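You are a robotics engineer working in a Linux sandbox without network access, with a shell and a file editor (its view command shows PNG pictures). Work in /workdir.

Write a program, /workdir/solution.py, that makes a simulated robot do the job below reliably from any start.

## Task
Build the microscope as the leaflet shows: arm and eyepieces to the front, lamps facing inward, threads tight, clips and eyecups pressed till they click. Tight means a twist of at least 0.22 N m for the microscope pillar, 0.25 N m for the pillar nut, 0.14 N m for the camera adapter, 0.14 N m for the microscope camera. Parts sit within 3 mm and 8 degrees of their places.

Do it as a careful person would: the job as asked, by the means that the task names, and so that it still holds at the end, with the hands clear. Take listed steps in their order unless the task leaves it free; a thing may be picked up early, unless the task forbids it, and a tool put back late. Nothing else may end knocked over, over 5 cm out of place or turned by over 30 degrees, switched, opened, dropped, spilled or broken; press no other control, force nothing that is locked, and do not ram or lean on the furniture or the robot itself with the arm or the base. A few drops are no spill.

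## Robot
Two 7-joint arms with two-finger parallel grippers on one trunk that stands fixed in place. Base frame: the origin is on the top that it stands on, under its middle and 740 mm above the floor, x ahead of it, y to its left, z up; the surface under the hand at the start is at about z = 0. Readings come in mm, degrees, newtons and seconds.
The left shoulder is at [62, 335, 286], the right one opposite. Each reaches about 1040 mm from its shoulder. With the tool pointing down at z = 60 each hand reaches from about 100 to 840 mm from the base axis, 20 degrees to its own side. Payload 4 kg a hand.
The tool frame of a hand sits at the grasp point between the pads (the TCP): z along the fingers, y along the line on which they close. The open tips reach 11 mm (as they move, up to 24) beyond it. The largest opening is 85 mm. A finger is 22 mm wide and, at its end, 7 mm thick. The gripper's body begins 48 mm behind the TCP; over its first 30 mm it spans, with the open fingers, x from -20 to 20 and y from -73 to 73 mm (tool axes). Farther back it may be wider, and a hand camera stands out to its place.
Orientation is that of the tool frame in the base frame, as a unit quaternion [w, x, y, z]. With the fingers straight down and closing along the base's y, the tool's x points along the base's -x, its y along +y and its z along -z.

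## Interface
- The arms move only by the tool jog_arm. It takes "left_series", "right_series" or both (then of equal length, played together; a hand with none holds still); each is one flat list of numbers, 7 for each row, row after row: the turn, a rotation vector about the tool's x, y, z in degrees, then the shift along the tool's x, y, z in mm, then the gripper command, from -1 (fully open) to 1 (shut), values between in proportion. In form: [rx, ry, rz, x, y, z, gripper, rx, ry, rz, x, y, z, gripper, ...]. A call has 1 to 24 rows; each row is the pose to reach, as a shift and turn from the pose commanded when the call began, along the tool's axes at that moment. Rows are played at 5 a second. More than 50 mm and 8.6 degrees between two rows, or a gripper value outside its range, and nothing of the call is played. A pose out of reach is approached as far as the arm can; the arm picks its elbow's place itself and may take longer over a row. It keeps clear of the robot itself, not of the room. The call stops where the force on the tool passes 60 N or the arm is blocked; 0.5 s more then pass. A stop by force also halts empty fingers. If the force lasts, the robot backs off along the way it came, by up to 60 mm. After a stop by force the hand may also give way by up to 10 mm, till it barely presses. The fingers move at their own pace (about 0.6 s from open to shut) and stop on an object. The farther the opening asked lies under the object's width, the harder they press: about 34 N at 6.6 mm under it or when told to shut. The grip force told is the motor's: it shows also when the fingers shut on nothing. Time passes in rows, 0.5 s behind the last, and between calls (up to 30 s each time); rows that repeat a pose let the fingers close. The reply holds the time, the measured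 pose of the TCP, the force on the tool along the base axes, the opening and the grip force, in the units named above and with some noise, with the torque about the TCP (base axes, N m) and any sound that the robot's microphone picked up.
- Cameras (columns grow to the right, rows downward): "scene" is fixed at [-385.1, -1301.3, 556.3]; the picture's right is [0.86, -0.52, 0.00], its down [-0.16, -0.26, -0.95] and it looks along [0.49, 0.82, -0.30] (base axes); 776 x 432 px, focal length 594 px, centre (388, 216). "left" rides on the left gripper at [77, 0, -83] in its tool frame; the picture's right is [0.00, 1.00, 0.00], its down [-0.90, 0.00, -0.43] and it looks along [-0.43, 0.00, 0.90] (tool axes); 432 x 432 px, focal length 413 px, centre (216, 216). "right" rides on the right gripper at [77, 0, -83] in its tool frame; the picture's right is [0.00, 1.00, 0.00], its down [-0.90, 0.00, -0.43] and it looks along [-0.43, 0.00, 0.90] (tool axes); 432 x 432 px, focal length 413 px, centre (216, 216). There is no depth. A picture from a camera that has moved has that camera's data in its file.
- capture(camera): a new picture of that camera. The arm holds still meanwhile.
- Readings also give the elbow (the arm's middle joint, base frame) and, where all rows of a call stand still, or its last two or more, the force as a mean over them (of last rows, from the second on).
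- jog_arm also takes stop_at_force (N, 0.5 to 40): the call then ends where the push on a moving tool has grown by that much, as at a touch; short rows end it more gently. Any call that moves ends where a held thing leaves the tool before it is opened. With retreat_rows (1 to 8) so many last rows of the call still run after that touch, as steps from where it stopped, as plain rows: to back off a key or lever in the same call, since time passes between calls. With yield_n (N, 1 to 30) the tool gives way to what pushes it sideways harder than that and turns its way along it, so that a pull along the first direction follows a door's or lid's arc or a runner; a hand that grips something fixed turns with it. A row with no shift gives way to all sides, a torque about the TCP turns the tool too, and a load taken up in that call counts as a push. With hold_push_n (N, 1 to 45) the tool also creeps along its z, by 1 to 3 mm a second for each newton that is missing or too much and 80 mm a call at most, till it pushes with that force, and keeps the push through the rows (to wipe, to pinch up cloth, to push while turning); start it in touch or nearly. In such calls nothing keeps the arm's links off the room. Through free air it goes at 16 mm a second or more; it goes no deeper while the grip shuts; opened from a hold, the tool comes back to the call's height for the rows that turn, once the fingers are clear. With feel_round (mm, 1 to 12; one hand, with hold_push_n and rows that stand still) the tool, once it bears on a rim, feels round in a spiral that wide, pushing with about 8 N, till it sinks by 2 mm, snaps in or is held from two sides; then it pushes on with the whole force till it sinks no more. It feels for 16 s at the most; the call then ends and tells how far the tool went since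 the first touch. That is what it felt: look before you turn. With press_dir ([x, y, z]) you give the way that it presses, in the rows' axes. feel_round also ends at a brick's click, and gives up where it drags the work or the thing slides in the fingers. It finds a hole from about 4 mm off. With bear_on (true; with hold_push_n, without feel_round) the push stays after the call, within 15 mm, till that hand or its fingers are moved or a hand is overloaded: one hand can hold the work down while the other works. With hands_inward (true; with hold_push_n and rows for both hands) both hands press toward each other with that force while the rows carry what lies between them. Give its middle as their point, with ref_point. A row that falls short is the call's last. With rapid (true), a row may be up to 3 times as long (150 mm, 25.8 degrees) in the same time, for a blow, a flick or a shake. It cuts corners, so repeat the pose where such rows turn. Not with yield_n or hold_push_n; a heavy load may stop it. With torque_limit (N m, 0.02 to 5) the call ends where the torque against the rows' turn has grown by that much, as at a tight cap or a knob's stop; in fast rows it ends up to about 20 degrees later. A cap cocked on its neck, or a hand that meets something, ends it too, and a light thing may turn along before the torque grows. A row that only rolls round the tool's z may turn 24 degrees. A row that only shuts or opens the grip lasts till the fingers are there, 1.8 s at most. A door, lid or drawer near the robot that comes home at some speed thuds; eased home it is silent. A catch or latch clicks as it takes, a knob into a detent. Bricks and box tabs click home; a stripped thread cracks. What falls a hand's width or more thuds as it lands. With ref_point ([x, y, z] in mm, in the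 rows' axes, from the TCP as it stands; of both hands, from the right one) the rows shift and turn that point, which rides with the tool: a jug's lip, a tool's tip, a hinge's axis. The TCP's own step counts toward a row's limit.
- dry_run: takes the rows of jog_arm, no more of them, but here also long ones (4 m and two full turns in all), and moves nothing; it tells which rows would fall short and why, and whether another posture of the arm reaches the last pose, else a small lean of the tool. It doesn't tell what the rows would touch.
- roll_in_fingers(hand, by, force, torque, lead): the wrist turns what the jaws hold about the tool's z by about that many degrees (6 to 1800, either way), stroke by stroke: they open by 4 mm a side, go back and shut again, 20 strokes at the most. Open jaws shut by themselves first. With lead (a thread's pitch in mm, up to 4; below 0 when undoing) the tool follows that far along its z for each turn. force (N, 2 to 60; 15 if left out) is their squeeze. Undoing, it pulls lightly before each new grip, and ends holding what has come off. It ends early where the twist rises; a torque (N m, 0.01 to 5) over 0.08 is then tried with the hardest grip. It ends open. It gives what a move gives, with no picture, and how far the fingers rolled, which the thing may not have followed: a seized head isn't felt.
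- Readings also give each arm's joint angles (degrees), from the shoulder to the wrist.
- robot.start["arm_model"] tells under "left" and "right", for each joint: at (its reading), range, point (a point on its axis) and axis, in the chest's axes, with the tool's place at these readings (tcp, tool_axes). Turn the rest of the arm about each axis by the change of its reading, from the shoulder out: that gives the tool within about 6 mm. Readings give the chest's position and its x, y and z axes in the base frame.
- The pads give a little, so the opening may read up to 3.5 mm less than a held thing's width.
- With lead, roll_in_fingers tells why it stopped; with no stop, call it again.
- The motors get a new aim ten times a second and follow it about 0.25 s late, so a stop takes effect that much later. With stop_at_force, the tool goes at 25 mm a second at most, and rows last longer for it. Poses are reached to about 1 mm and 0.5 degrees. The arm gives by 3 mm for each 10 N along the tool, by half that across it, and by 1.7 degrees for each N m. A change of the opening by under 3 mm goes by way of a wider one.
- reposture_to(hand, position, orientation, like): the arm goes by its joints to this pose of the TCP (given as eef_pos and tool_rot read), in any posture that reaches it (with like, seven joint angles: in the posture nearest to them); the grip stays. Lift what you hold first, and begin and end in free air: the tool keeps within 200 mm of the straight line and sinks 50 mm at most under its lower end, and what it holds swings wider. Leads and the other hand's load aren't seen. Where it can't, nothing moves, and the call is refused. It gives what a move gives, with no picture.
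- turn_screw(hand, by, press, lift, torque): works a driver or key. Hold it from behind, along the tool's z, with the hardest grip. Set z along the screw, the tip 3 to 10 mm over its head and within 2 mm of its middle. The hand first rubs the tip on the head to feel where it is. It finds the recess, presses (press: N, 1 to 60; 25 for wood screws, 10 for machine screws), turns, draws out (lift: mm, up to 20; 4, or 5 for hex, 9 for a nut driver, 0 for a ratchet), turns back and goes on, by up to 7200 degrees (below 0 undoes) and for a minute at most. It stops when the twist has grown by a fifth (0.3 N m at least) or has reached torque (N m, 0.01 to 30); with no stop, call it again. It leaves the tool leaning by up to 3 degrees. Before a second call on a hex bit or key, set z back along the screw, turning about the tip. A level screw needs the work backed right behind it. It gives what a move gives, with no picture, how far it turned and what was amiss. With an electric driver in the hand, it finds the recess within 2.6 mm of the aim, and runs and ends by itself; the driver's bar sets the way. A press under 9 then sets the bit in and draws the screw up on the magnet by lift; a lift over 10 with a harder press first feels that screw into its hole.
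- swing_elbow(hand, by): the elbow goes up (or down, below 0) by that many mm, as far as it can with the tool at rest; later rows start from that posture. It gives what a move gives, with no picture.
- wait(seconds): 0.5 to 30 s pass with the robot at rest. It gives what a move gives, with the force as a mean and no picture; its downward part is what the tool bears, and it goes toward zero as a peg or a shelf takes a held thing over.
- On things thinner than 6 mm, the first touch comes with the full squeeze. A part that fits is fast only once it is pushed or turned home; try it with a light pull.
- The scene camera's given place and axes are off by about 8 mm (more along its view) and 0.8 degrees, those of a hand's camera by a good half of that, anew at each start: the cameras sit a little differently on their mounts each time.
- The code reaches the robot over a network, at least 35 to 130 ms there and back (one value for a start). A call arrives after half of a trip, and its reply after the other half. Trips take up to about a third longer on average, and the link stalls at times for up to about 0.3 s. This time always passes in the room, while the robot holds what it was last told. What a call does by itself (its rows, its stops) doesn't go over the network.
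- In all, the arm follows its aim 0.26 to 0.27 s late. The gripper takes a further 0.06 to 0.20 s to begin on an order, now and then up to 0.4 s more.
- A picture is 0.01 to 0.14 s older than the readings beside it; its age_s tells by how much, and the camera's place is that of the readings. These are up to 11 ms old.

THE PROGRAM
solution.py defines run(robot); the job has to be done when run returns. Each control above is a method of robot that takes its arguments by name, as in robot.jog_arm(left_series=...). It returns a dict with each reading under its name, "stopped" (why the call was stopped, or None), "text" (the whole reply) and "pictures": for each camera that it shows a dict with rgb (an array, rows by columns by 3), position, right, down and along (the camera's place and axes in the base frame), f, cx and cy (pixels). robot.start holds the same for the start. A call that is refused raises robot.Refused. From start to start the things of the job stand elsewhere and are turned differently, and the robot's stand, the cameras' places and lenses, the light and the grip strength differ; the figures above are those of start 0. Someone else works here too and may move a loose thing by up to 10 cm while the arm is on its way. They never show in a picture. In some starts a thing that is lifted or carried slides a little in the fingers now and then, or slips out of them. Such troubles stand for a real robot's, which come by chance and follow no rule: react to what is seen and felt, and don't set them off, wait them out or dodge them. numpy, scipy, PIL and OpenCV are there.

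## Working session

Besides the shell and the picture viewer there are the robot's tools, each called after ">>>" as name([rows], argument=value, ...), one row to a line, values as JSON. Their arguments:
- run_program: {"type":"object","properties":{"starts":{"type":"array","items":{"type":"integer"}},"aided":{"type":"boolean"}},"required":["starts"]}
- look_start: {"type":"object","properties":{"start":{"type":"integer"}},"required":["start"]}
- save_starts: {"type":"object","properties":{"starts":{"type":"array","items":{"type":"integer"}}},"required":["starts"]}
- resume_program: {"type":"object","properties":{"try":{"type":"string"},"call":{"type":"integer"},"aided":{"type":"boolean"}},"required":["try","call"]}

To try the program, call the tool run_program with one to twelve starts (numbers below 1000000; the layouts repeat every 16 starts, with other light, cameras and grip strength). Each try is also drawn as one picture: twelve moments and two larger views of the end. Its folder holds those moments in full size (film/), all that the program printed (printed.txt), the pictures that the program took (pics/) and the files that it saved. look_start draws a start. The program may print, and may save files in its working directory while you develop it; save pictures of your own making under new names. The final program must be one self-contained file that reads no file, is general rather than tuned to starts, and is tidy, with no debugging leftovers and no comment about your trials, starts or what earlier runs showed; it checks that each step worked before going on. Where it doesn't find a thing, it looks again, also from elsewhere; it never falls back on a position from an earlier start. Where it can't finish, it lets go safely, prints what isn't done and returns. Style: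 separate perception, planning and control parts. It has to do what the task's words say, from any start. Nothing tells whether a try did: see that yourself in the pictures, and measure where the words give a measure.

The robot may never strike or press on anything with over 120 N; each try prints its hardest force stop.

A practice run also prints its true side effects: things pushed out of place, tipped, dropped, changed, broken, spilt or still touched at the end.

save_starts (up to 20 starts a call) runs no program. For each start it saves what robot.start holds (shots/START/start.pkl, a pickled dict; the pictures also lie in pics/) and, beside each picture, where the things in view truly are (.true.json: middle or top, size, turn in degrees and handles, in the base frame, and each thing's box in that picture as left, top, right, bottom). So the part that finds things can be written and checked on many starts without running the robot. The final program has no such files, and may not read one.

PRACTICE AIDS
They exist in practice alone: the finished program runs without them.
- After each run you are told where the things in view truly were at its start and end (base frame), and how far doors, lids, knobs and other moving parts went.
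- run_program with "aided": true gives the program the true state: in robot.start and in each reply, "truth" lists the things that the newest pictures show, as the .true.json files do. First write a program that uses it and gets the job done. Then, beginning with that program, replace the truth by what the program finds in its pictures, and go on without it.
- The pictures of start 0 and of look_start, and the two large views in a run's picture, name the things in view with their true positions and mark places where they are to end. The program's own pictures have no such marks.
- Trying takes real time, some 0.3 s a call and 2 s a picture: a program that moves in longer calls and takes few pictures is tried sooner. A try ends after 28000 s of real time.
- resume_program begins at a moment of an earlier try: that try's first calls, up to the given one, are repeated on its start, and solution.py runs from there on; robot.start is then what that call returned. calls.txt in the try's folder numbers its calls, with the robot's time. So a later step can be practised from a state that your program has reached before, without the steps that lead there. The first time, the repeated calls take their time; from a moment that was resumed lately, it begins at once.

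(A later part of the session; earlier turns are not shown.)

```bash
        for action in (self.fitter.free_hand, *(partial(self.crew.park, hand) for hand in self.crew.hands.values())):
            try:
                action()
            except (Trouble, self.crew.refusal) as trouble:
                print(f'Clearing away: {trouble}.')

    def seat_of(self, step):
        """Where a part is to go.  The arm is set a little short, by as much as the nut will turn the pillar on."""
        twist = self.twists.get('pillar', 0)
        short = self.PILLAR_GIVE * np.clip(STEP_OF['pillar nut'].thread.wanted - twist, 0, 0.6 * twist)
        return self.desk.built[step.onto].pose @ turn('z', short if step.kind == 'arm' else 0) @ step.seat

    def build(self, step):
        fitter, desk = self.fitter, self.desk
        if desk.base_in_doubt:
            self.crew.find_base()
        part = self.crew.find_in_guide(step, self.seat_of(step)) if desk.missing()[step.kind] else None
        if desk.missing()[step.kind] or desk.lost:
            self.crew.find_missing()
        goal = self.take_up(step, part) if part else self.bring(step)
        fitter.seat(goal, min(step.rest, fitter.hold.height_over(goal)) if part and step.thread else step.rest)
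        if step.click:
            fitter.click(goal)
        if step.thread:
            self.twists[step.name] = fitter.screw(goal, step.thread)
        part = fitter.hold.part
        part.pose = self.seat_of(step) if SYMMETRY[step.kind] != 360 else goal
        if step.kind == 'camera':
            part.pose = level_pose(fitter.hold.body.pose, part.pose[2, 3])
        desk.built[step.name] = part
        self.verify(step, fitter.let_go())

    def bring(self, step):
        """Brings a part into the mouth of its guide; returns the pose in which it is to end."""
        fitter, seat = self.fitter, self.seat_of(step)
        target = Station(seat, seat[:3, 2] * (step.depth + 15), threaded=bool(step.thread))
        spin = inverse(seat) @ fitter.fetch(step.kind, target)
        self.crew.forget_sounds()
        for offsets in fitter.PROBES:
            views = [fitter.carry(self.seat_of(step) @ spin @ shift(z=step.depth + height)) for height in (65, 30)]
            self.crew.locate(step.onto, views)
            goal = self.seat_of(step) @ spin
            if fitter.enter(goal, step, offsets):
                return goal
            fitter.lift(goal, step.depth + 30)
        self.desk.base_in_doubt = True
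        raise Trouble(f'the {step.kind} does not find its opening')

    def take_up(self, step, part):
        """Grips a part that is in its guide already; returns the pose in which it is to end."""
        seat = self.seat_of(step)
        try:
            self.take_hold(part, GRIPS[step.kind][0], bool(step.thread))
            self.fitter.note_load()
        finally:
            if self.desk.held is None:
                self.desk.forget(part)
        self.fitter.hold.entered = True
        return seat @ level_pose(inverse(seat) @ part.pose)

    def take_hold(self, part, grip, threaded=False):
        """Grips a part that stays on the microscope, after a look at it."""
        station = Station(part.pose, part.pose[:3, 2], threaded=threaded, part=part)
        transfer = self.fitter.choose(partial(self.planner.hold, station, grip), part)
        if transfer is None:
            raise OutOfReach(f'no hand can take hold of the {part.kind}')
        view = self.fitter.approach(transfer)
        for name in [name for name, other in self.desk.built.items() if other is part]:
            self.crew.locate(name, [view])
        self.fitter.grip(transfer)

    def verify(self, step, view):
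        """Checks that a part has stayed in its seat, with a second look if the first leaves a doubt."""
        desk, part = self.desk, self.desk.built[step.name]
        fit = fit_pose(part, [view], [1, 1, 2, 0.5, 0.5, 3 * bool(SYMMETRY[part.kind])], near(desk.things(), part), part.pose)
        log('after', to_twist(inverse(part.pose) @ fit.pose), fit.support, round(fit.length), keep=(Body(part.mesh, fit.pose), view))  #DEV
        if fit.support > 0.35 and fit.length > 60 and (inverse(part.pose) @ fit.pose)[2, 3] < 3:
            return
        del desk.built[step.name]
        desk.forget(part)
        found = self.crew.find_in_guide(step, part.pose)
        if found is None or (inverse(part.pose) @ found.pose)[2, 3] > 2.5:
            if found:
                desk.forget(found)
            raise Trouble(f'the {step.kind} has not stayed in its seat')
        desk.built[step.name] = found

    def tighten(self, name, grip, torque):
        """Grips a threaded part again and turns it to a torque; returns the twist reached, or 0 if it is out of reach."""
        part = self.desk.built[name]
        try:
            self.take_hold(part, grip)
        except OutOfReach:
            return 0.0
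        twist = self.fitter.tighten(part.pose[:3, 3], torque)
        self.fitter.let_go()
        return twist

    def tighten_pillar(self):
        """Where the fingers slip on the pillar's shaft too early, its wide foot gives them more leverage."""
        thread = STEP_OF['pillar'].thread
        if self.twists['pillar'] < thread.needed + 0.04:
            self.twists['pillar'] = max(self.twists['pillar'], self.tighten('pillar', PILLAR_FOOT, thread.wanted))

    def tighten_nut(self):
        """Work on the head may have loosened the pillar.  A twist on the nut goes through both threads."""
        twist = self.tighten('pillar nut', GRIPS['nut'][0], STEP_OF['pillar nut'].thread.wanted - 0.03)
        for name in ('pillar', 'pillar nut'):
            self.twists[name] = max(self.twists[name], twist)

    def skew_of(self, name):
        """How far a built part is turned from where it belongs, counterclockwise, after a look at it."""
        desk, step = self.desk, STEP_OF[name]
        part = desk.built[name]
        self.crew.locate(name, self.crew.look_round(part.middle, 170 + 2 * part.mesh.radius, (-45, 45)), loose=True)
        proper = desk.built['base'].pose if step.kind == 'head' else self.seat_of(step)
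        log('skew', name, wrap(heading(part.pose[:3, 0]) - heading(proper[:3, 0])))  #DEV
        return wrap(heading(part.pose[:3, 0]) - heading(proper[:3, 0]))

    def straighten(self, name, handle):
        """Turns a built part about its axis to where it belongs, by itself or by a part that is fast on it."""
        part, handle = self.desk.built[name], self.desk.built[handle]
        for _ in range(3):
            skew = self.skew_of(name)
            if abs(skew) < {'clip': 3.0, 'arm': 1.0, 'head': 1.5}[part.kind]:
                return
            try:
                self.take_hold(handle, GRIPS[handle.kind][0])
            except OutOfReach:
                break
            hand = self.fitter.hold.hand
            self.fitter.give_way(np.eye(4))
            before = heading(hand.pose[:3, 1])
            hand.twist(part.pose[:3, 3], skew, 1.0, torque_limit=0.15)
            self.fitter.give_way(np.eye(4))
            self.desk.move_built(name, part.pose @ turn('z', heading(hand.pose[:3, 1]) - before))
            self.fitter.let_go()
        if abs(self.skew_of(name)) > 6:
            raise Trouble(f'the {name} stays askew')


def run(robot):
    robot = Watched(robot)  #DEV
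    Job(robot).run()
E
python3 - <<'E'
def edit(p,*pairs):
    p='/workdir/src/'+p; s=open(p).read()
    for a,b in pairs:
        assert s.count(a)==1,(p,a,s.count(a)); s=s.replace(a,b)
    open(p,'w').write(s)
open('/workdir/ed.py','w').write('''def edit(p,*pairs):
    p='/workdir/src/'+p; s=open(p).read()
    for a,b in pairs:
        if isinstance(a,tuple):
            assert s.count(a[0])==1,(p,a[0],s.count(a[0])); i=s.index(a[0]); j=s.index(a[1],i+1) if a[1] else len(s); s=s[:i]+b+s[j:]
        else:
            assert s.count(a)==1,(p,a,s.count(a)); s=s.replace(a,b)
    open(p,'w').write(s)
''')
exec(open('/workdir/ed.py').read())
edit('20_models.py',
("PILLAR_FOOT = Grip(40.6, 2, 12)\n","""PILLAR_FOOT = Grip(40.6, 2, 12)

# The sides on which a part lies steadily enough to be put down for a while.
BOTTOM, BACK, FLANKS = (0, 0, -1), (1, 0, 0), ((0, 1, 0), (0, -1, 0))
STEADY_SIDES = {kind: (BOTTOM, BACK) for kind in MESHES} | {
    'lamp': FLANKS, 'clip': (BOTTOM, *FLANKS), 'head': (BOTTOM, BACK, *FLANKS), 'arm': (BOTTOM, BACK, *FLANKS)}
"""),
("""    thread: Thread = None

""","""    thread: Thread = None

    @property
    def mouth(self):
        \"\"\"The height over its seat at which the part enters the close fit.\"\"\"
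        return self.depth - self.lead

    @property
    def rest(self):
        \"\"\"The height over its seat at which the part first bears.\"\"\"
        return self.thread.start if self.thread else 0.0

"""),
("Thread(6.4, 1.5, 0.22, 0.4)","Thread(6.4, 1.5, 0.22, 0.34)"),("Thread(9, 1.5, 0.25, 0.38)","Thread(9, 1.5, 0.25, 0.36)"),
("Thread(3, 1.0, 0.14, 0.2, 9, 14)","Thread(3, 1.0, 0.14, 0.19, 9, 14)"),("Thread(2, 1.0, 0.14, 0.2, 9, 14)","Thread(2, 1.0, 0.14, 0.19, 9, 14)"),
("""      for name in ('first', 'second')),
]""","""      for name in ('first', 'second')),
]
STEP_OF = {step.name: step for step in STEPS}"""))
edit('30_vision.py',
("    @cached_property\n    def hues(self):","    def hues(self):"),("= self.hues\n","= self.hues()\n"),
("sorted(planes)]).astype(np.float32)","sorted(planes)]).astype(np.float16)"),
("""        tangent = unit(tangent)
""","""        self.tangents = tangent = unit(tangent)
"""),
("self.find_edges(tangent)","self.find_edges(view.smooth)"),("def find_edges(self, tangent):","def find_edges(self, image):"),
("sample(self.view.smooth, line + k * tangent[:, None])","sample(image, line + k * self.tangents[:, None])"),
("""    return best[0]
""","""    return best[0]


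class Imprint:
    \"\"\"The edges of a gripped part as the hand's camera shows them, to tell later whether it has moved.\"\"\"

    def __init__(self, body, view, tool, contact, others):
        fit = fit_pose(body, [view], [0.7, 0.4, 0.7, 0.4, 0.8, 0.4], others, self.pivot(body, tool, contact), search=False)
        self.mesh, self.contact, self.support = body.mesh, contact, fit.support
        self.load, self.down = inverse(tool) @ fit.pose, -tool[2, :3]
        self.outline = outline = Outline(Body(body.mesh, fit.pose), view, others, 5)
        self.points = apply(inverse(tool), outline.points)
        if len(self.points):
            self.places, self.fitness = outline.nearest(np.zeros(len(self.points)), 1.5)
            self.weights = outline.weights * self.fitness * np.linalg.norm(outline.jacobian(tool)[:, [0, 2]], axis=1)

    @staticmethod
    def pivot(body, tool, contact):
        return make_pose(tool[:3, :3], apply(body.pose, contact))

    def share(self, view, tool, others):
        \"\"\"The share of the edges that a later view shows in the same places.\"\"\"
        if not len(self.points):
            return 1.0
        self.outline.find_edges(view.smooth)
        kept = np.minimum(self.outline.nearest(self.places, 0.8)[1] / np.maximum(self.fitness, 0.01), 1)
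        weights = self.weights * ~view.hidden(apply(tool, self.points), others)
        return (weights @ kept + 5) / (weights.sum() + 5)

    def after_slide(self, view, tool, others):
        \"\"\"The imprint of the part after it may have sunk between the pads and swung about the line between them.\"\"\"
        body, options = Body(self.mesh, tool @ self.load), []
        downs = [self.down, *[-tool[2, :3]] * int(angle_between(self.down, -tool[2, :3]) > 20)]
        for down, (sink, swing) in itertools.product(downs, [(0, 0), *((6.5, swing) for swing in range(-45, 46, 15))]):
            pivot = self.pivot(body, tool, self.contact) @ turn('y', heading(down[[2, 0]]))
            start = Body(self.mesh, pivot @ turn('y', swing) @ shift(z=sink) @ inverse(pivot) @ body.pose)
            fit = fit_pose(start, [view], [1.2, 0.3, 2.5, 0.3, 5, 0.5] if sink else [0.5] * 6, others, pivot)
            options.append((fit.support * min(fit.length / 100, 1) - abs(swing) / 600, fit.pose))
        return Imprint(Body(self.mesh, max(options, key=lambda option: option[0])[1]), view, tool, self.contact, others)
"""))
edit('36_finding.py',
("""    def things(self, without=None):
        return [body for body in self.fixtures + self.racks + self.parts if body not in (without, self.held)]""",
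"""    def things(self, without=()):
        return [body for body in self.fixtures + self.racks + self.parts if body not in (*without, self.held)]"""),
("self.things(without=part)","self.things([part])"),
("        self.lost, self.mistakes = [], []\n","        self.lost, self.mistakes, self.base_in_doubt = [], [], False\n"),
("likeness = np.dstack([view.likeness[..., :WOOD], np.ones_like(clear), clear])","likeness = np.dstack([view.likeness[..., :WOOD], np.ones_like(clear), clear]).astype(np.float32)"),
("""        if part.quality < 0.2 or (moved""","""        part.quality *= 1 - min(3 * sunk_share(part, others), 0.6)
        if part.quality < 0.2 or (moved"""),
("def overlap(part, other):","""def sunk_share(part, others):
    \"\"\"The share of a part that would be in the desk or in other things.\"\"\"
    points = thinned(part.cloud, 300)
    sunk = points[:, 2] < -2.5
    for other in near(others, part, part.mesh.radius):
        sunk |= other.mesh.depths(apply(inverse(other.pose), points)) > 2.5
    return sunk.mean()


def overlap(part, other):"""),
(("    def places_between(self, part, goal):","    def back_wall"),'''    def places_near(self, wish, radius, keep_off):
        """Free places for a thing with a radius, well apart and away from some points, first those near a wish."""
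        places = []
        for margin, count in ((55, 5), (25, 9)):
            for place in sorted(self.free_places(radius + margin), key=lambda place: np.linalg.norm(place - wish[:2])):
                if (len(places) < count and all(np.linalg.norm(place - other) > 80 for other in places)
                        and all(np.linalg.norm(place - point[:2]) > radius + 110 for point in keep_off)):
                    places.append(place)
        return places

'''))
edit('10_geometry.py',
("""    @cached_property
    def mass_centre(self):""","""    @cached_property
    def skin(self):
        \"\"\"A tree of points on the faces, and the normal at each.\"\"\"
        points, faces = self.scatter(int(self.areas.sum() / 6))
        return cKDTree(points), self.normals[faces]

    def depths(self, points):
        \"\"\"How deep some points are under the nearest faces.\"\"\"
        tree, normals = self.skin
        distances, index = tree.query(points, 3)
        depths = ((tree.data[index] - points[:, None]) * normals[index]).sum(2)
        return np.where(depths > 0.7 * distances, depths, 0).min(1)

    @cached_property
    def mass_centre(self):"""))
edit('50_planning.py',
("""        return self.station.pose @ self.grasp.pose

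""","""        return self.station.pose @ self.grasp.pose

    def distance_from(self, body):
        return Room([body.cloud]).clearance(self.tool, swept_back(hand_boxes(self.opening), STAND_OFF), desk=False)

"""),
("def station_of(part, way=40 * UP):\n    return Station(part.pose, way,","def station_of(part):\n    return Station(part.pose, 40 * UP,"),
("def transfer(self, kind, sources, stops, targets, rooms, held=None):","def transfer(self, kind, source, stops, targets, rooms, held=None):"),
("from one of the sources to one of the targets, if need be by\n        stops","from a source to one of the targets, if need be by\n        stops"),
("for stations in (sources, stops, targets))","for stations in ([source], stops, targets))"),
("while sources and targets:","while targets:"),
("""    def arm_clearance(self, linkage, pose):""","""    def blocks_sight(self, eye, target):
        \"\"\"Whether things stand in the line from a camera to a target.\"\"\"
        way = unit(eye - target)
        along = (self.points - target) @ way
        return ((along > 70) & (np.square(self.points - target).sum(1) - along ** 2 < 15 ** 2)).any()

    def arm_clearance(self, linkage, pose):"""),
(("        options = []\n        for extra, share in","\n\nclass Router"),'''        variants = list(itertools.product((0, -20, 20, -45, 45, -70, 70), (1, 0.9, 1.15), (0, -15, 15, -35, 30)))
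        cameras = np.array([camera_pose(target, distance * share, azimuth + extra, slant + more) for extra, share, more in variants])
        tools = cameras @ inverse(self.mounts[side])
        costs = linkage.strain(tools) + np.abs(np.array(variants) - [0, 1, 0]) @ [1 / 100, 2, 1 / 20]
        best = np.inf, None
        for cost, camera, tool in sorted(zip(costs, cameras, tools), key=lambda option: option[0]):
            if cost >= min(best[0], 4):
                break
            if min(room.clearance(tool, hand_boxes(85)), room.arm_clearance(linkage, tool)) > 20:
                best = min(best, (cost + 2 * room.blocks_sight(camera[:3, 3], target), tool), key=lambda option: option[0])
        return best
'''))
edit('60_control.py',
('''    """Something didn't go as planned."""
''','''    """Something didn't go as planned."""


class OutOfReach(Trouble):
    """No hand can get at a part."""
'''),
("""        return {f'{self.side}_series': [float(value) for move in moves for value in (*np.roll(to_twist(move), 3), self.command)]}""",
"""        \"\"\"The rows for some moves, with turns that go on past half a turn.\"\"\"
        values, last = [], np.zeros(3)
        for move in moves:
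            offset, rotation = np.split(to_twist(move), 2)
            last = min(rotation, rotation - 360 * unit(rotation), key=lambda vector: np.linalg.norm(vector - last))
            values += [*last, *offset, self.command]
        return {f'{self.side}_series': [float(value) for value in values]}"""),
("""        if joints is not None and np.linalg""","""        if np.linalg"""),
("""    def twist(self, centre, degrees, pace, sink=0.0, **options):
        \"\"\"Turns clockwise about the upright line through a point, and sinks meanwhile.\"\"\"""","""    def twist(self, centre, degrees, pace, **options):
        \"\"\"Turns clockwise about the upright line through a point.\"\"\""""),
("shift(*centre[:2], -sink * share) @","shift(*centre[:2]) @"),
("def look(self, load=()):","def look(self):"),("[fingers, *load])","[fingers])"))
edit('62_crew.py',
(("    def room(self, side, without=None","    def park(self"),'''    def forget_sounds(self):
        for hand in self.hands.values():
            hand.heard = ''

    def has_heard(self, *sounds):
        return any(sound in hand.heard for sound in sounds for hand in self.hands.values())

    def room(self, side, without=(), clutter=True):
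        """What an arm must keep clear of."""
        other = self.other(self.hands[side])
        return Room([arm_cloud(other.linkage, self.parks[other.side]), self.desk.back_wall(),
                     self.desk.clutter[:None if clutter else 0], *(body.cloud for body in self.desk.things(without))])

    def rooms(self, without=(), clutter=True):
        return {side: self.room(side, without, clutter) for side in self.hands}

    def stops(self, part, wish, keep_off=()):
        """Stations on free places at which a part may be put down, as near to a wish as may be."""
        stations = []
        for side in STEADY_SIDES[part.kind]:
            rest = part.mesh.toppled(np.array(side, float))
            rest = shift(*-apply(rest, part.mesh.middle)[:2]) @ rest
            radius = np.linalg.norm(apply(rest, part.mesh.cloud)[:, :2], axis=1).max()
            period, fee = (SYMMETRY[part.kind], 2.5) if rest[2, 2] > 0.999 else (360, 4.0 if SYMMETRY[part.kind] else 5.5)
            stations += [Station(shift(*place) @ turn('z', yaw) @ rest, 40 * UP, fee=fee + rank / 20)
                         for rank, place in enumerate(self.desk.places_near(wish, radius, keep_off))
                         for yaw in range(0, period, 45) or (0,)]
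        return stations

    def route(self, hand, start, goal, boxes, without=()):
        """The poses of a clear way for a hand, or None."""
        routers = (Router(hand.linkage, self.room(hand.side, without, clutter), boxes, start, goal) for clutter in (True, False))
        return next(filter(None, (router.find() for router in routers)), None)

    def travel(self, hand, goal, load=None):
        """Takes a hand, with the bounds of its load, to a pose, over the things in between."""
        if goal is not self.parks[hand.side]:
            self.park(self.other(hand))
        boxes = hand_boxes(85) if load is None else np.vstack([hand_boxes(hand.width), load])
        for _ in range(2):
            route = self.route(hand, hand.pose, goal, boxes)
            if route is None:
                raise Trouble('there is no clear way for the arm')
            stopped = hand.follow(route)
            if stopped:
                raise Trouble(f'the {hand.side} arm was stopped: {stopped}')
            hand.raise_elbow()
            distance, angle = gap(hand.pose, goal)
            if distance < 8 and angle < 4:
                return
            log('short', hand.side, distance, angle, hand.read('joint angles'), hand.readings['text'][-300:])  #DEV
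        self.planner.shunned.append((hand.side, goal @ shift(z=STAND_OFF), 3.0))
        raise Trouble(f'the {hand.side} arm fell short of its goal')

'''),
("if cost > 3:","if cost > 3.5:"),
("""        self.calibrate(views)

    def bare_places""","""        self.calibrate(views)
        if 'base' not in self.desk.built:
            raise Trouble('the base is not to be seen')
        self.locate('base', views_of(self.desk.built['base'], views, count=8), loose=True)

    def bare_places"""),
(("    def look_round(self, place, distance):","    def find_missing"),'''    def look_round(self, target, distance, rolls=(-70, 0, 70)):
        """Views of a target from several sides."""
        views = [view for roll in rolls for view in self.look_at(target, distance, 20, roll)]
        if len(views) < 2:
            views += [view for roll in rolls for view in self.look_at(target, distance + 110, 10, roll)]
        return views

    def locate(self, name, views, loose=False):
        """Corrects the place of a built part from views, by way of the nearest part that shows it well.
        A loose look allows for more."""
        desk = self.desk
        while desk.built[name].kind not in self.PLAY:
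            name = STEP_OF[name].onto
        part, others = desk.built[name], [other for other in desk.built.values() if other is not desk.built[name]]
        play, turning, length = self.PLAY[part.kind]
        spread = [play, play, 0, 0, 0, turning]
        yaws = (0, -2.5 * turning, 2.5 * turning) if loose else (0,)
        fits = [fit_pose(Body(LANDMARKS[part.kind], part.pose @ turn('z', yaw)), views, spread, others, part.pose)
                for yaw in yaws if views]
        fit = max(fits, key=lambda fit: fit.support, default=Fit(part.pose, 0, 0))
        log('locate', name, to_twist(inverse(part.pose) @ fit.pose), fit.support, round(fit.length), keep=views and (Body(LANDMARKS[part.kind], fit.pose), *views))  #DEV
        if fit.length > length and fit.support > 0.33:
            desk.move_built(name, fit.pose)
        elif fit.length > length and name == 'base' and fit_pose(part, views, spread, others).support < 0.33:
            desk.base_in_doubt = True
            raise Trouble('the base is not where it was')

    def find_base(self):
        """Looks for the base, and for what is built on it, round where it was."""
        desk, base = self.desk, self.desk.built['base']
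        views = self.look_round(base.middle, 480)
        known = desk.things(desk.built.values())
        volume = Volume(views, base.middle[:2] - 260, base.middle[:2] + 260, known)
        guesses = [base.pose, *(pose for _, pose in volume.candidates('base', np.eye(4), True, 8))]
        fits = [fit_pose(Body(base.mesh, pose), views, [3, 3, 0, 0, 0, 2], known) for pose in guesses]
        best = max(fits, key=lambda fit: fit.support - gap(fit.pose, base.pose)[1] / 1000)
        log('find base', to_twist(inverse(base.pose) @ best.pose), best.support)  #DEV
        if best.support > 0.35:
            desk.move_built('base', best.pose)
        desk.base_in_doubt = False
        self.locate('base', views, loose=True)
        top = list(desk.built)[-1]
        self.locate(top, self.look_round(desk.built[top].middle, 280, (-45, 45)), loose=True)

    def find_in_guide(self, step, seat):
        """A part that was lost near its seat and is in the guide there, or None."""
        desk = self.desk
        if not desk.lost or np.linalg.norm(desk.lost[-1][:2] - seat[:2, 3]) > 130:
            return None
        views = self.look_round(apply(seat, MESHES[step.kind].middle), 200 + MESHES[step.kind].radius)
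        heights = np.arange(0, min(step.mouth, 24) + 1, 2.0)
        yaws = range(-30, 31, 15) if step.kind in ('clip', 'arm', 'head', 'camera') else (0,)
        part = max((examine(step.kind, seat @ shift(z=z) @ turn('z', yaw), views, desk.things(), 0.3)
                    for z in heights for yaw in yaws), key=lambda part: part.quality)
        offset = to_twist(inverse(seat) @ part.pose)
        log('in guide', offset, part.quality, keep=views and (part, *views))  #DEV
        if part.quality < Desk.LIKELY or np.linalg.norm(offset[:2]) > 4:
            return None
        desk.parts.append(part)
        desk.lost.pop()
        return part

'''),
("views = self.look_round(place, 430)","views = self.look_round(place * [1, 1, 0], 430)"),
("self.look_round(part.middle, 260) or self.look_round(part.middle, 380)","self.look_round(part.middle, 200 + part.mesh.radius)"),
("""    PARKS = {'left': (35, 330, 400, 0, 0, 0), 'right': (-80, 400, 380, 0, 0, 0)}
""","""    PARKS = {'left': (35, 330, 400, 0, 0, 0), 'right': (-80, 400, 380, 0, 0, 0)}

    # For the parts that show their places well: how far they may have shifted and turned,
    # and how many pixels of their outline it takes to tell.
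    PLAY = {'base': (1.2, 0.4, 150), 'clip': (0.7, 6, 80), 'arm': (1.2, 2, 500), 'zoom': (1.0, 0, 250), 'head': (1.2, 6, 500)}
"""))
s=open('/workdir/overlay.py').read()
s=s.replace("def _kind(mesh): return next((k for k,m in MESHES.items() if m is mesh),None)","def _kind(mesh): return next((k for k,m in [*MESHES.items(),*LANDMARKS.items()] if m is mesh),None)")
s=s.replace("def fail_fast(job):\n    w=Watched.me; w.fails=w.__dict__.get('fails',0)+1\n    if w.fails>MAX_FAILS: job.free_hand=job.clear_away=lambda:None;","def fail_fast(job):\n    w=Watched.me; w.fails=w.__dict__.get('fails',0)+1\n    if w.fails>MAX_FAILS: job.clear_away=lambda:None;")
s+='''def log_plan(t):
    if t is None: return _out('plan NONE')
    g=t.start.grasp; k=t.start.station.part.kind
    _out('plan',k,t.side,'grip',GRIPS[k].index(g.grip) if g.grip in GRIPS[k] else '-','tilt',g.tilt,'az',g.azimuth,'len',float(g.length),'cost',float(t.cost),*(('via',t.end.station.pose[:2,3].round(),'up',t.end.station.pose[2,2]) if t.end.station.fee else ()))
def inject_drop(fitter,pose):
    w=Watched.me; h=fitter.hold; done=w.__dict__.setdefault('dropped',set()); rng=np.random.default_rng(w.n+int(abs(h.hand.pose[0,3])*10))
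    if not DROPS or h.part.kind not in DROPS.split(',') or h.part.kind in done: return
    done.add(h.part.kind); r=fitter.crew.route(h.hand,h.hand.pose,h.tool_for(pose),np.vstack([hand_boxes(h.hand.width),load_box(h.part.mesh,h.load)]))
    rows=paced(r,46,8.); n=max(1,int(len(rows)*rng.uniform(.1,.8))); rows=rows[:min(n+3,22)]; org=h.hand.pose; v=h.hand.series(inverse(org)@rows); k=next(iter(v))
    for i in range(max(len(rows)-3,0),len(rows)): v[k][7*i+6]=float(max(1-(h.hand.width+14)/42.5,-1))
    h.hand.call('jog_arm',**v); h.hand.rest(); h.hand.set_opening(0); _out('INJECTED DROP',h.part.kind,h.body.middle.round())
    raise Trouble('dev drop')
'''
open('/workdir/overlay.py','w').write(s)
s=open('/workdir/mk.py').read().replace("MAX_FAILS={opt.get('fails',99)}","MAX_FAILS={opt.get('fails',99)}; DROPS={opt.get('drop')!r}")
open('/workdir/mk.py','w').write(s)
E
cat > t5.py <<'E'
exec(open('/workdir/dev.py').read())
def log(*a,**k): pass
def log_plan(t): pass
class R:
    Refused=KeyError
def setup(n):
    r=R(); r.start=pickle.load(open(f'/workdir/runs/{RUNS[n]}/survey.pkl','rb'))['start']; job=Job(r); D=job.desk; C=job.crew; job.twists['pillar']=.3
    d=pickle.load(open(f'/workdir/tmp/desk_{n}.pkl','rb')); D.parts=[Part(MESHES[k],p,k,q) for k,p,q in d['parts']]; D.racks=[Body(LAMP_RACK if a else DISC_RACK,p) for a,p in d['racks']]
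    D.clutter,D.covered=d['clutter'],d['covered']; D.built['base']=next(p for p in D.parts if p.kind=='base'); out=[]
    for k,h in C.hands.items():
        h.readings[k+'_eef_pos']=C.parks[k][:3,3]; h.readings[k+'_tool_rot']=np.roll(Rotation.from_matrix(C.parks[k][:3,:3]).as_quat(),1); h.reaches=lambda p:True; h.robot.last_text=''
    F=job.fitter; C.inspect=lambda p:p
    def desc(t):
        g=t.start.grasp; k=t.start.station.part.kind
        return '%s%s:%d/%.1f'%(t.side[0].upper(),GRIPS[k].index(g.grip) if g.grip in GRIPS[k] else '',g.tilt,t.cost)
    def take(t):
        p=t.start.station.part; out.append(p.kind[:4]+('*' if p.lean>8 else '')+' '+desc(t)); F.hold=Hold(None,p,None,0,None)
    def put(pose): F.hold.part.pose=pose; out[-1]+='>'
    F.take,F.put_down=take,put
    rooms=C.rooms
    def rooms2(w=(),clutter=True):
        if not clutter: out.append('!C')
        return rooms(w,clutter)
    C.rooms=rooms2
    return job,out,desc
if __name__=='__main__' and 't5' in sys.argv[0]:
  for n in map(int,sys.argv[1:]):
    job,out,desc=setup(n); D=job.desk; F=job.fitter; t=time.time()
    def hold(name,grip):
        p=D.built[name]; h=F.choose(partial(job.planner.hold,Station(p.pose,UP,part=p),grip),p); out.append('[%s %s]'%(name[-6:],desc(h) if h else 'NONE'))
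    for st in STEPS:
        seat=job.seat_of(st); job.planner.shunned.clear()
        try: F.fetch(st.kind,Station(seat,seat[:3,2]*(st.depth+15),threaded=bool(st.thread))); part=F.hold.part
        except Trouble as e:
            out.append(st.kind+' FAIL'); c=[p for p in D.loose() if p.kind==st.kind]
            if c: part=c[0]
            else: part=Part(MESHES[st.kind],seat,st.kind); D.parts.append(part)
        if job.planner.shunned: out[-1]+='(%d)'%len(job.planner.shunned)
        part.pose=seat; D.built[st.name]=part
        if st.name=='pillar': hold('pillar',PILLAR_FOOT)
    hold('camera',GRIPS['camera'][0]); hold('pillar nut',GRIPS['nut'][0])
    print(n,'%.0fs'%(time.time()-t),', '.join(out),flush=True)
E
python3 mk.py; (OMP_NUM_THREADS=1 timeout 550 python3 t5.py 0 4 5 7 8 > tmp/o1 2>&1 &) ; OMP_NUM_THREADS=1 timeout 550 python3 t5.py 9 10 12 13 14 > tmp/o2 2>&1; cat tmp/o1 tmp/o2
```

```text
2894 lines
0 70s disc R0:0/1.4, clip R0:0/1.4, clip R0:0/1.4, lamp R0:15/2.0, lamp* R2:-90/12.0>, lamp* L0:45/4.0, pill R0:0/2.1, [pillar R:45/3.1], slee R0:45/3.1, arm L0:0/1.4, coll L0:0/1.4, nut L0:0/2.3, zoom L0:0/1.4, head R0:0/1.5, rela L0:-15/2.3, adap R0:25/6.3>, adap L0:0/1.5, came R0:35/6.6>, came R0:0/1.4, eyep L0:0/1.5, eyep L0:15/1.9, eyec R0:0/1.6, eyec L0:-15/1.9, [camera R0:0/0.7], [ar nut R0:15/1.0]
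4 45s disc R0:0/2.2, clip R0:0/1.5, clip R0:0/1.5, lamp L0:-15/2.0, lamp R1:0/2.3, pill R0:0/2.0, [pillar R:45/2.0], slee R0:45/2.8, arm R0:15/2.1, coll R0:0/1.4, nut L0:0/5.3>, nut R0:0/1.4, zoom R0:0/1.4, head R0:0/1.4, rela R0:35/2.7, adap R0:0/1.4, came R0:0/1.4, eyep R0:25/2.2, eyep R0:15/2.0, eyec R0:25/2.2, eyec R0:15/2.2, [camera R0:0/0.7], [ar nut R0:15/0.9]
5 54s disc R0:0/2.0, clip R0:15/2.0, clip* R0:25/2.5, lamp R0:15/1.8, lamp R0:15/1.8, pill R0:0/1.4, arm R0:0/4.0>, [pillar R:45/2.2], slee R0:45/2.9, arm R0:0/1.8, coll R0:0/1.4, nut L0:35/6.7>, nut R0:0/1.4, zoom R0:15/2.1, head R0:0/1.6, rela R0:15/2.0, adap R0:0/1.4, came R0:0/1.8, eyep R0:25/2.2, eyep R0:25/2.2, eyec R0:25/2.2, eyec R0:15/2.2, [camera R0:0/0.7], [ar nut R0:15/0.9]
7 47s disc R0:45/2.9, clip L0:-15/2.1, !C, clip FAIL, lamp L0:-15/1.9, lamp R0:15/1.8, pill R0:0/1.4, [pillar R:45/2.8], slee R0:45/2.9, arm R0:15/2.0, coll R0:0/1.4, nut R0:0/1.4, zoom R0:0/1.4, head R0:0/1.4, rela R0:0/1.5, adap R0:25/6.4>, adap R0:0/1.4, came R0:0/1.4, eyep R0:25/2.4, eyep R0:15/2.2, eyec R0:35/2.6, eyec R0:15/2.4, [camera R0:0/0.7], [ar nut R0:15/0.9]
8 51s disc R0:45/2.9, clip R0:35/2.7, !C, clip FAIL, lamp L0:-35/2.5, lamp R0:15/2.0, pill R0:0/1.4, [pillar R:45/1.6], slee R0:45/3.0, arm R0:0/1.6, coll R0:0/1.4, nut R0:25/6.2>, nut R0:0/1.4, zoom R0:0/1.4, head R0:0/1.4, rela R0:0/1.4, adap R0:0/1.4, came R0:0/1.9, eyep R0:0/2.0, eyep R0:0/1.8, eyec R0:0/2.1, eyec R0:0/1.9, [camera R0:0/0.7], [ar nut R0:15/0.9]
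9 65s disc L0:0/1.8, clip* L0:15/2.4, clip L0:0/1.8, lamp L1:-15/4.5, lamp* L0:-70/6.5, pill L0:0/1.6, [pillar R:45/2.7], slee L0:45/3.2, arm R0:15/2.3, coll L0:0/1.4, nut L0:0/1.4, zoom R0:15/1.9, head R0:0/1.4, rela R0:0/1.4, adap R0:0/1.4, came R0:0/1.4, eyep L0:-15/2.0, eyep L0:-25/2.6, eyec R0:35/3.6, eyec R0:25/3.6, [camera R0:0/0.7], [ar nut R0:15/0.9]
10 45s disc R0:0/2.9, clip R0:0/1.8, clip R0:0/1.9, lamp L0:-15/1.8, !C, lamp FAIL, pill R0:0/1.6, slee R0:0/4.1>, [pillar R:45/1.7], slee R0:45/2.8, arm R0:15/2.1, coll R0:0/1.4, nut R0:0/1.4, zoom R0:15/1.9, head R0:0/1.4, rela R0:0/1.4, adap R0:0/1.4, came R0:0/1.4, eyep R0:25/2.3, eyep R0:15/2.1, eyec R0:25/2.2, eyec R0:15/2.3, [camera R0:0/0.7], [ar nut R0:15/0.9]
12 54s disc R0:0/1.4, clip R0:0/1.4, !C, clip FAIL, lamp R1:0/2.2, !C, lamp FAIL, pill L0:0/1.4, [pillar L:45/1.7], slee L0:45/3.4, arm R0:0/1.4, coll R0:0/1.4, nut L0:0/1.5, zoom L0:0/1.4, head L0:0/1.4, relay FAIL, adap L0:0/2.3, came R0:0/1.4, eyep L0:0/1.6, eyep L0:0/1.5, eyec L0:0/1.6, eyec L0:0/1.5, [camera R0:0/0.7], [ar nut R0:15/1.0]
13 44s disc R0:45/2.9, clip R0:15/2.5, !C, clip FAIL, lamp R0:15/1.9, lamp* L2:-45/15.6>, lamp* R0:55/4.1, pill R0:0/1.4, [pillar R:45/1.6], slee R0:45/2.9, arm R0:0/1.8, coll R0:0/1.4, nut R0:0/1.4, zoom R0:0/1.4, head R0:-15/2.1, rela R0:0/1.4, adap R0:0/1.4, came R0:0/1.4, eyep R0:-15/1.9, eyep R0:0/2.0, eyec R0:-15/2.0, eyec R0:-15/2.1, [camera R0:0/0.7], [ar nut R0:15/0.9]
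14 63s disc L0:0/1.4, clip L0:0/1.4, !C, clip FAIL, lamp L0:-15/2.1, lamp R0:25/2.3, pill R0:0/1.4, [pillar R:45/2.0], slee R0:45/2.9, arm R0:0/1.8, coll R0:0/1.4, nut L0:25/6.2>, nut R0:0/1.4, zoom R0:35/2.6, head R0:0/1.5, rela R0:0/1.4, adap R0:25/6.3>, adap R0:0/1.4, came R0:0/1.6, eyep R0:25/2.4, eyep R0:25/2.3, eyec R0:35/2.6, eyec R0:35/2.6, [camera R0:0/0.7], [ar nut R0:15/0.9]
```

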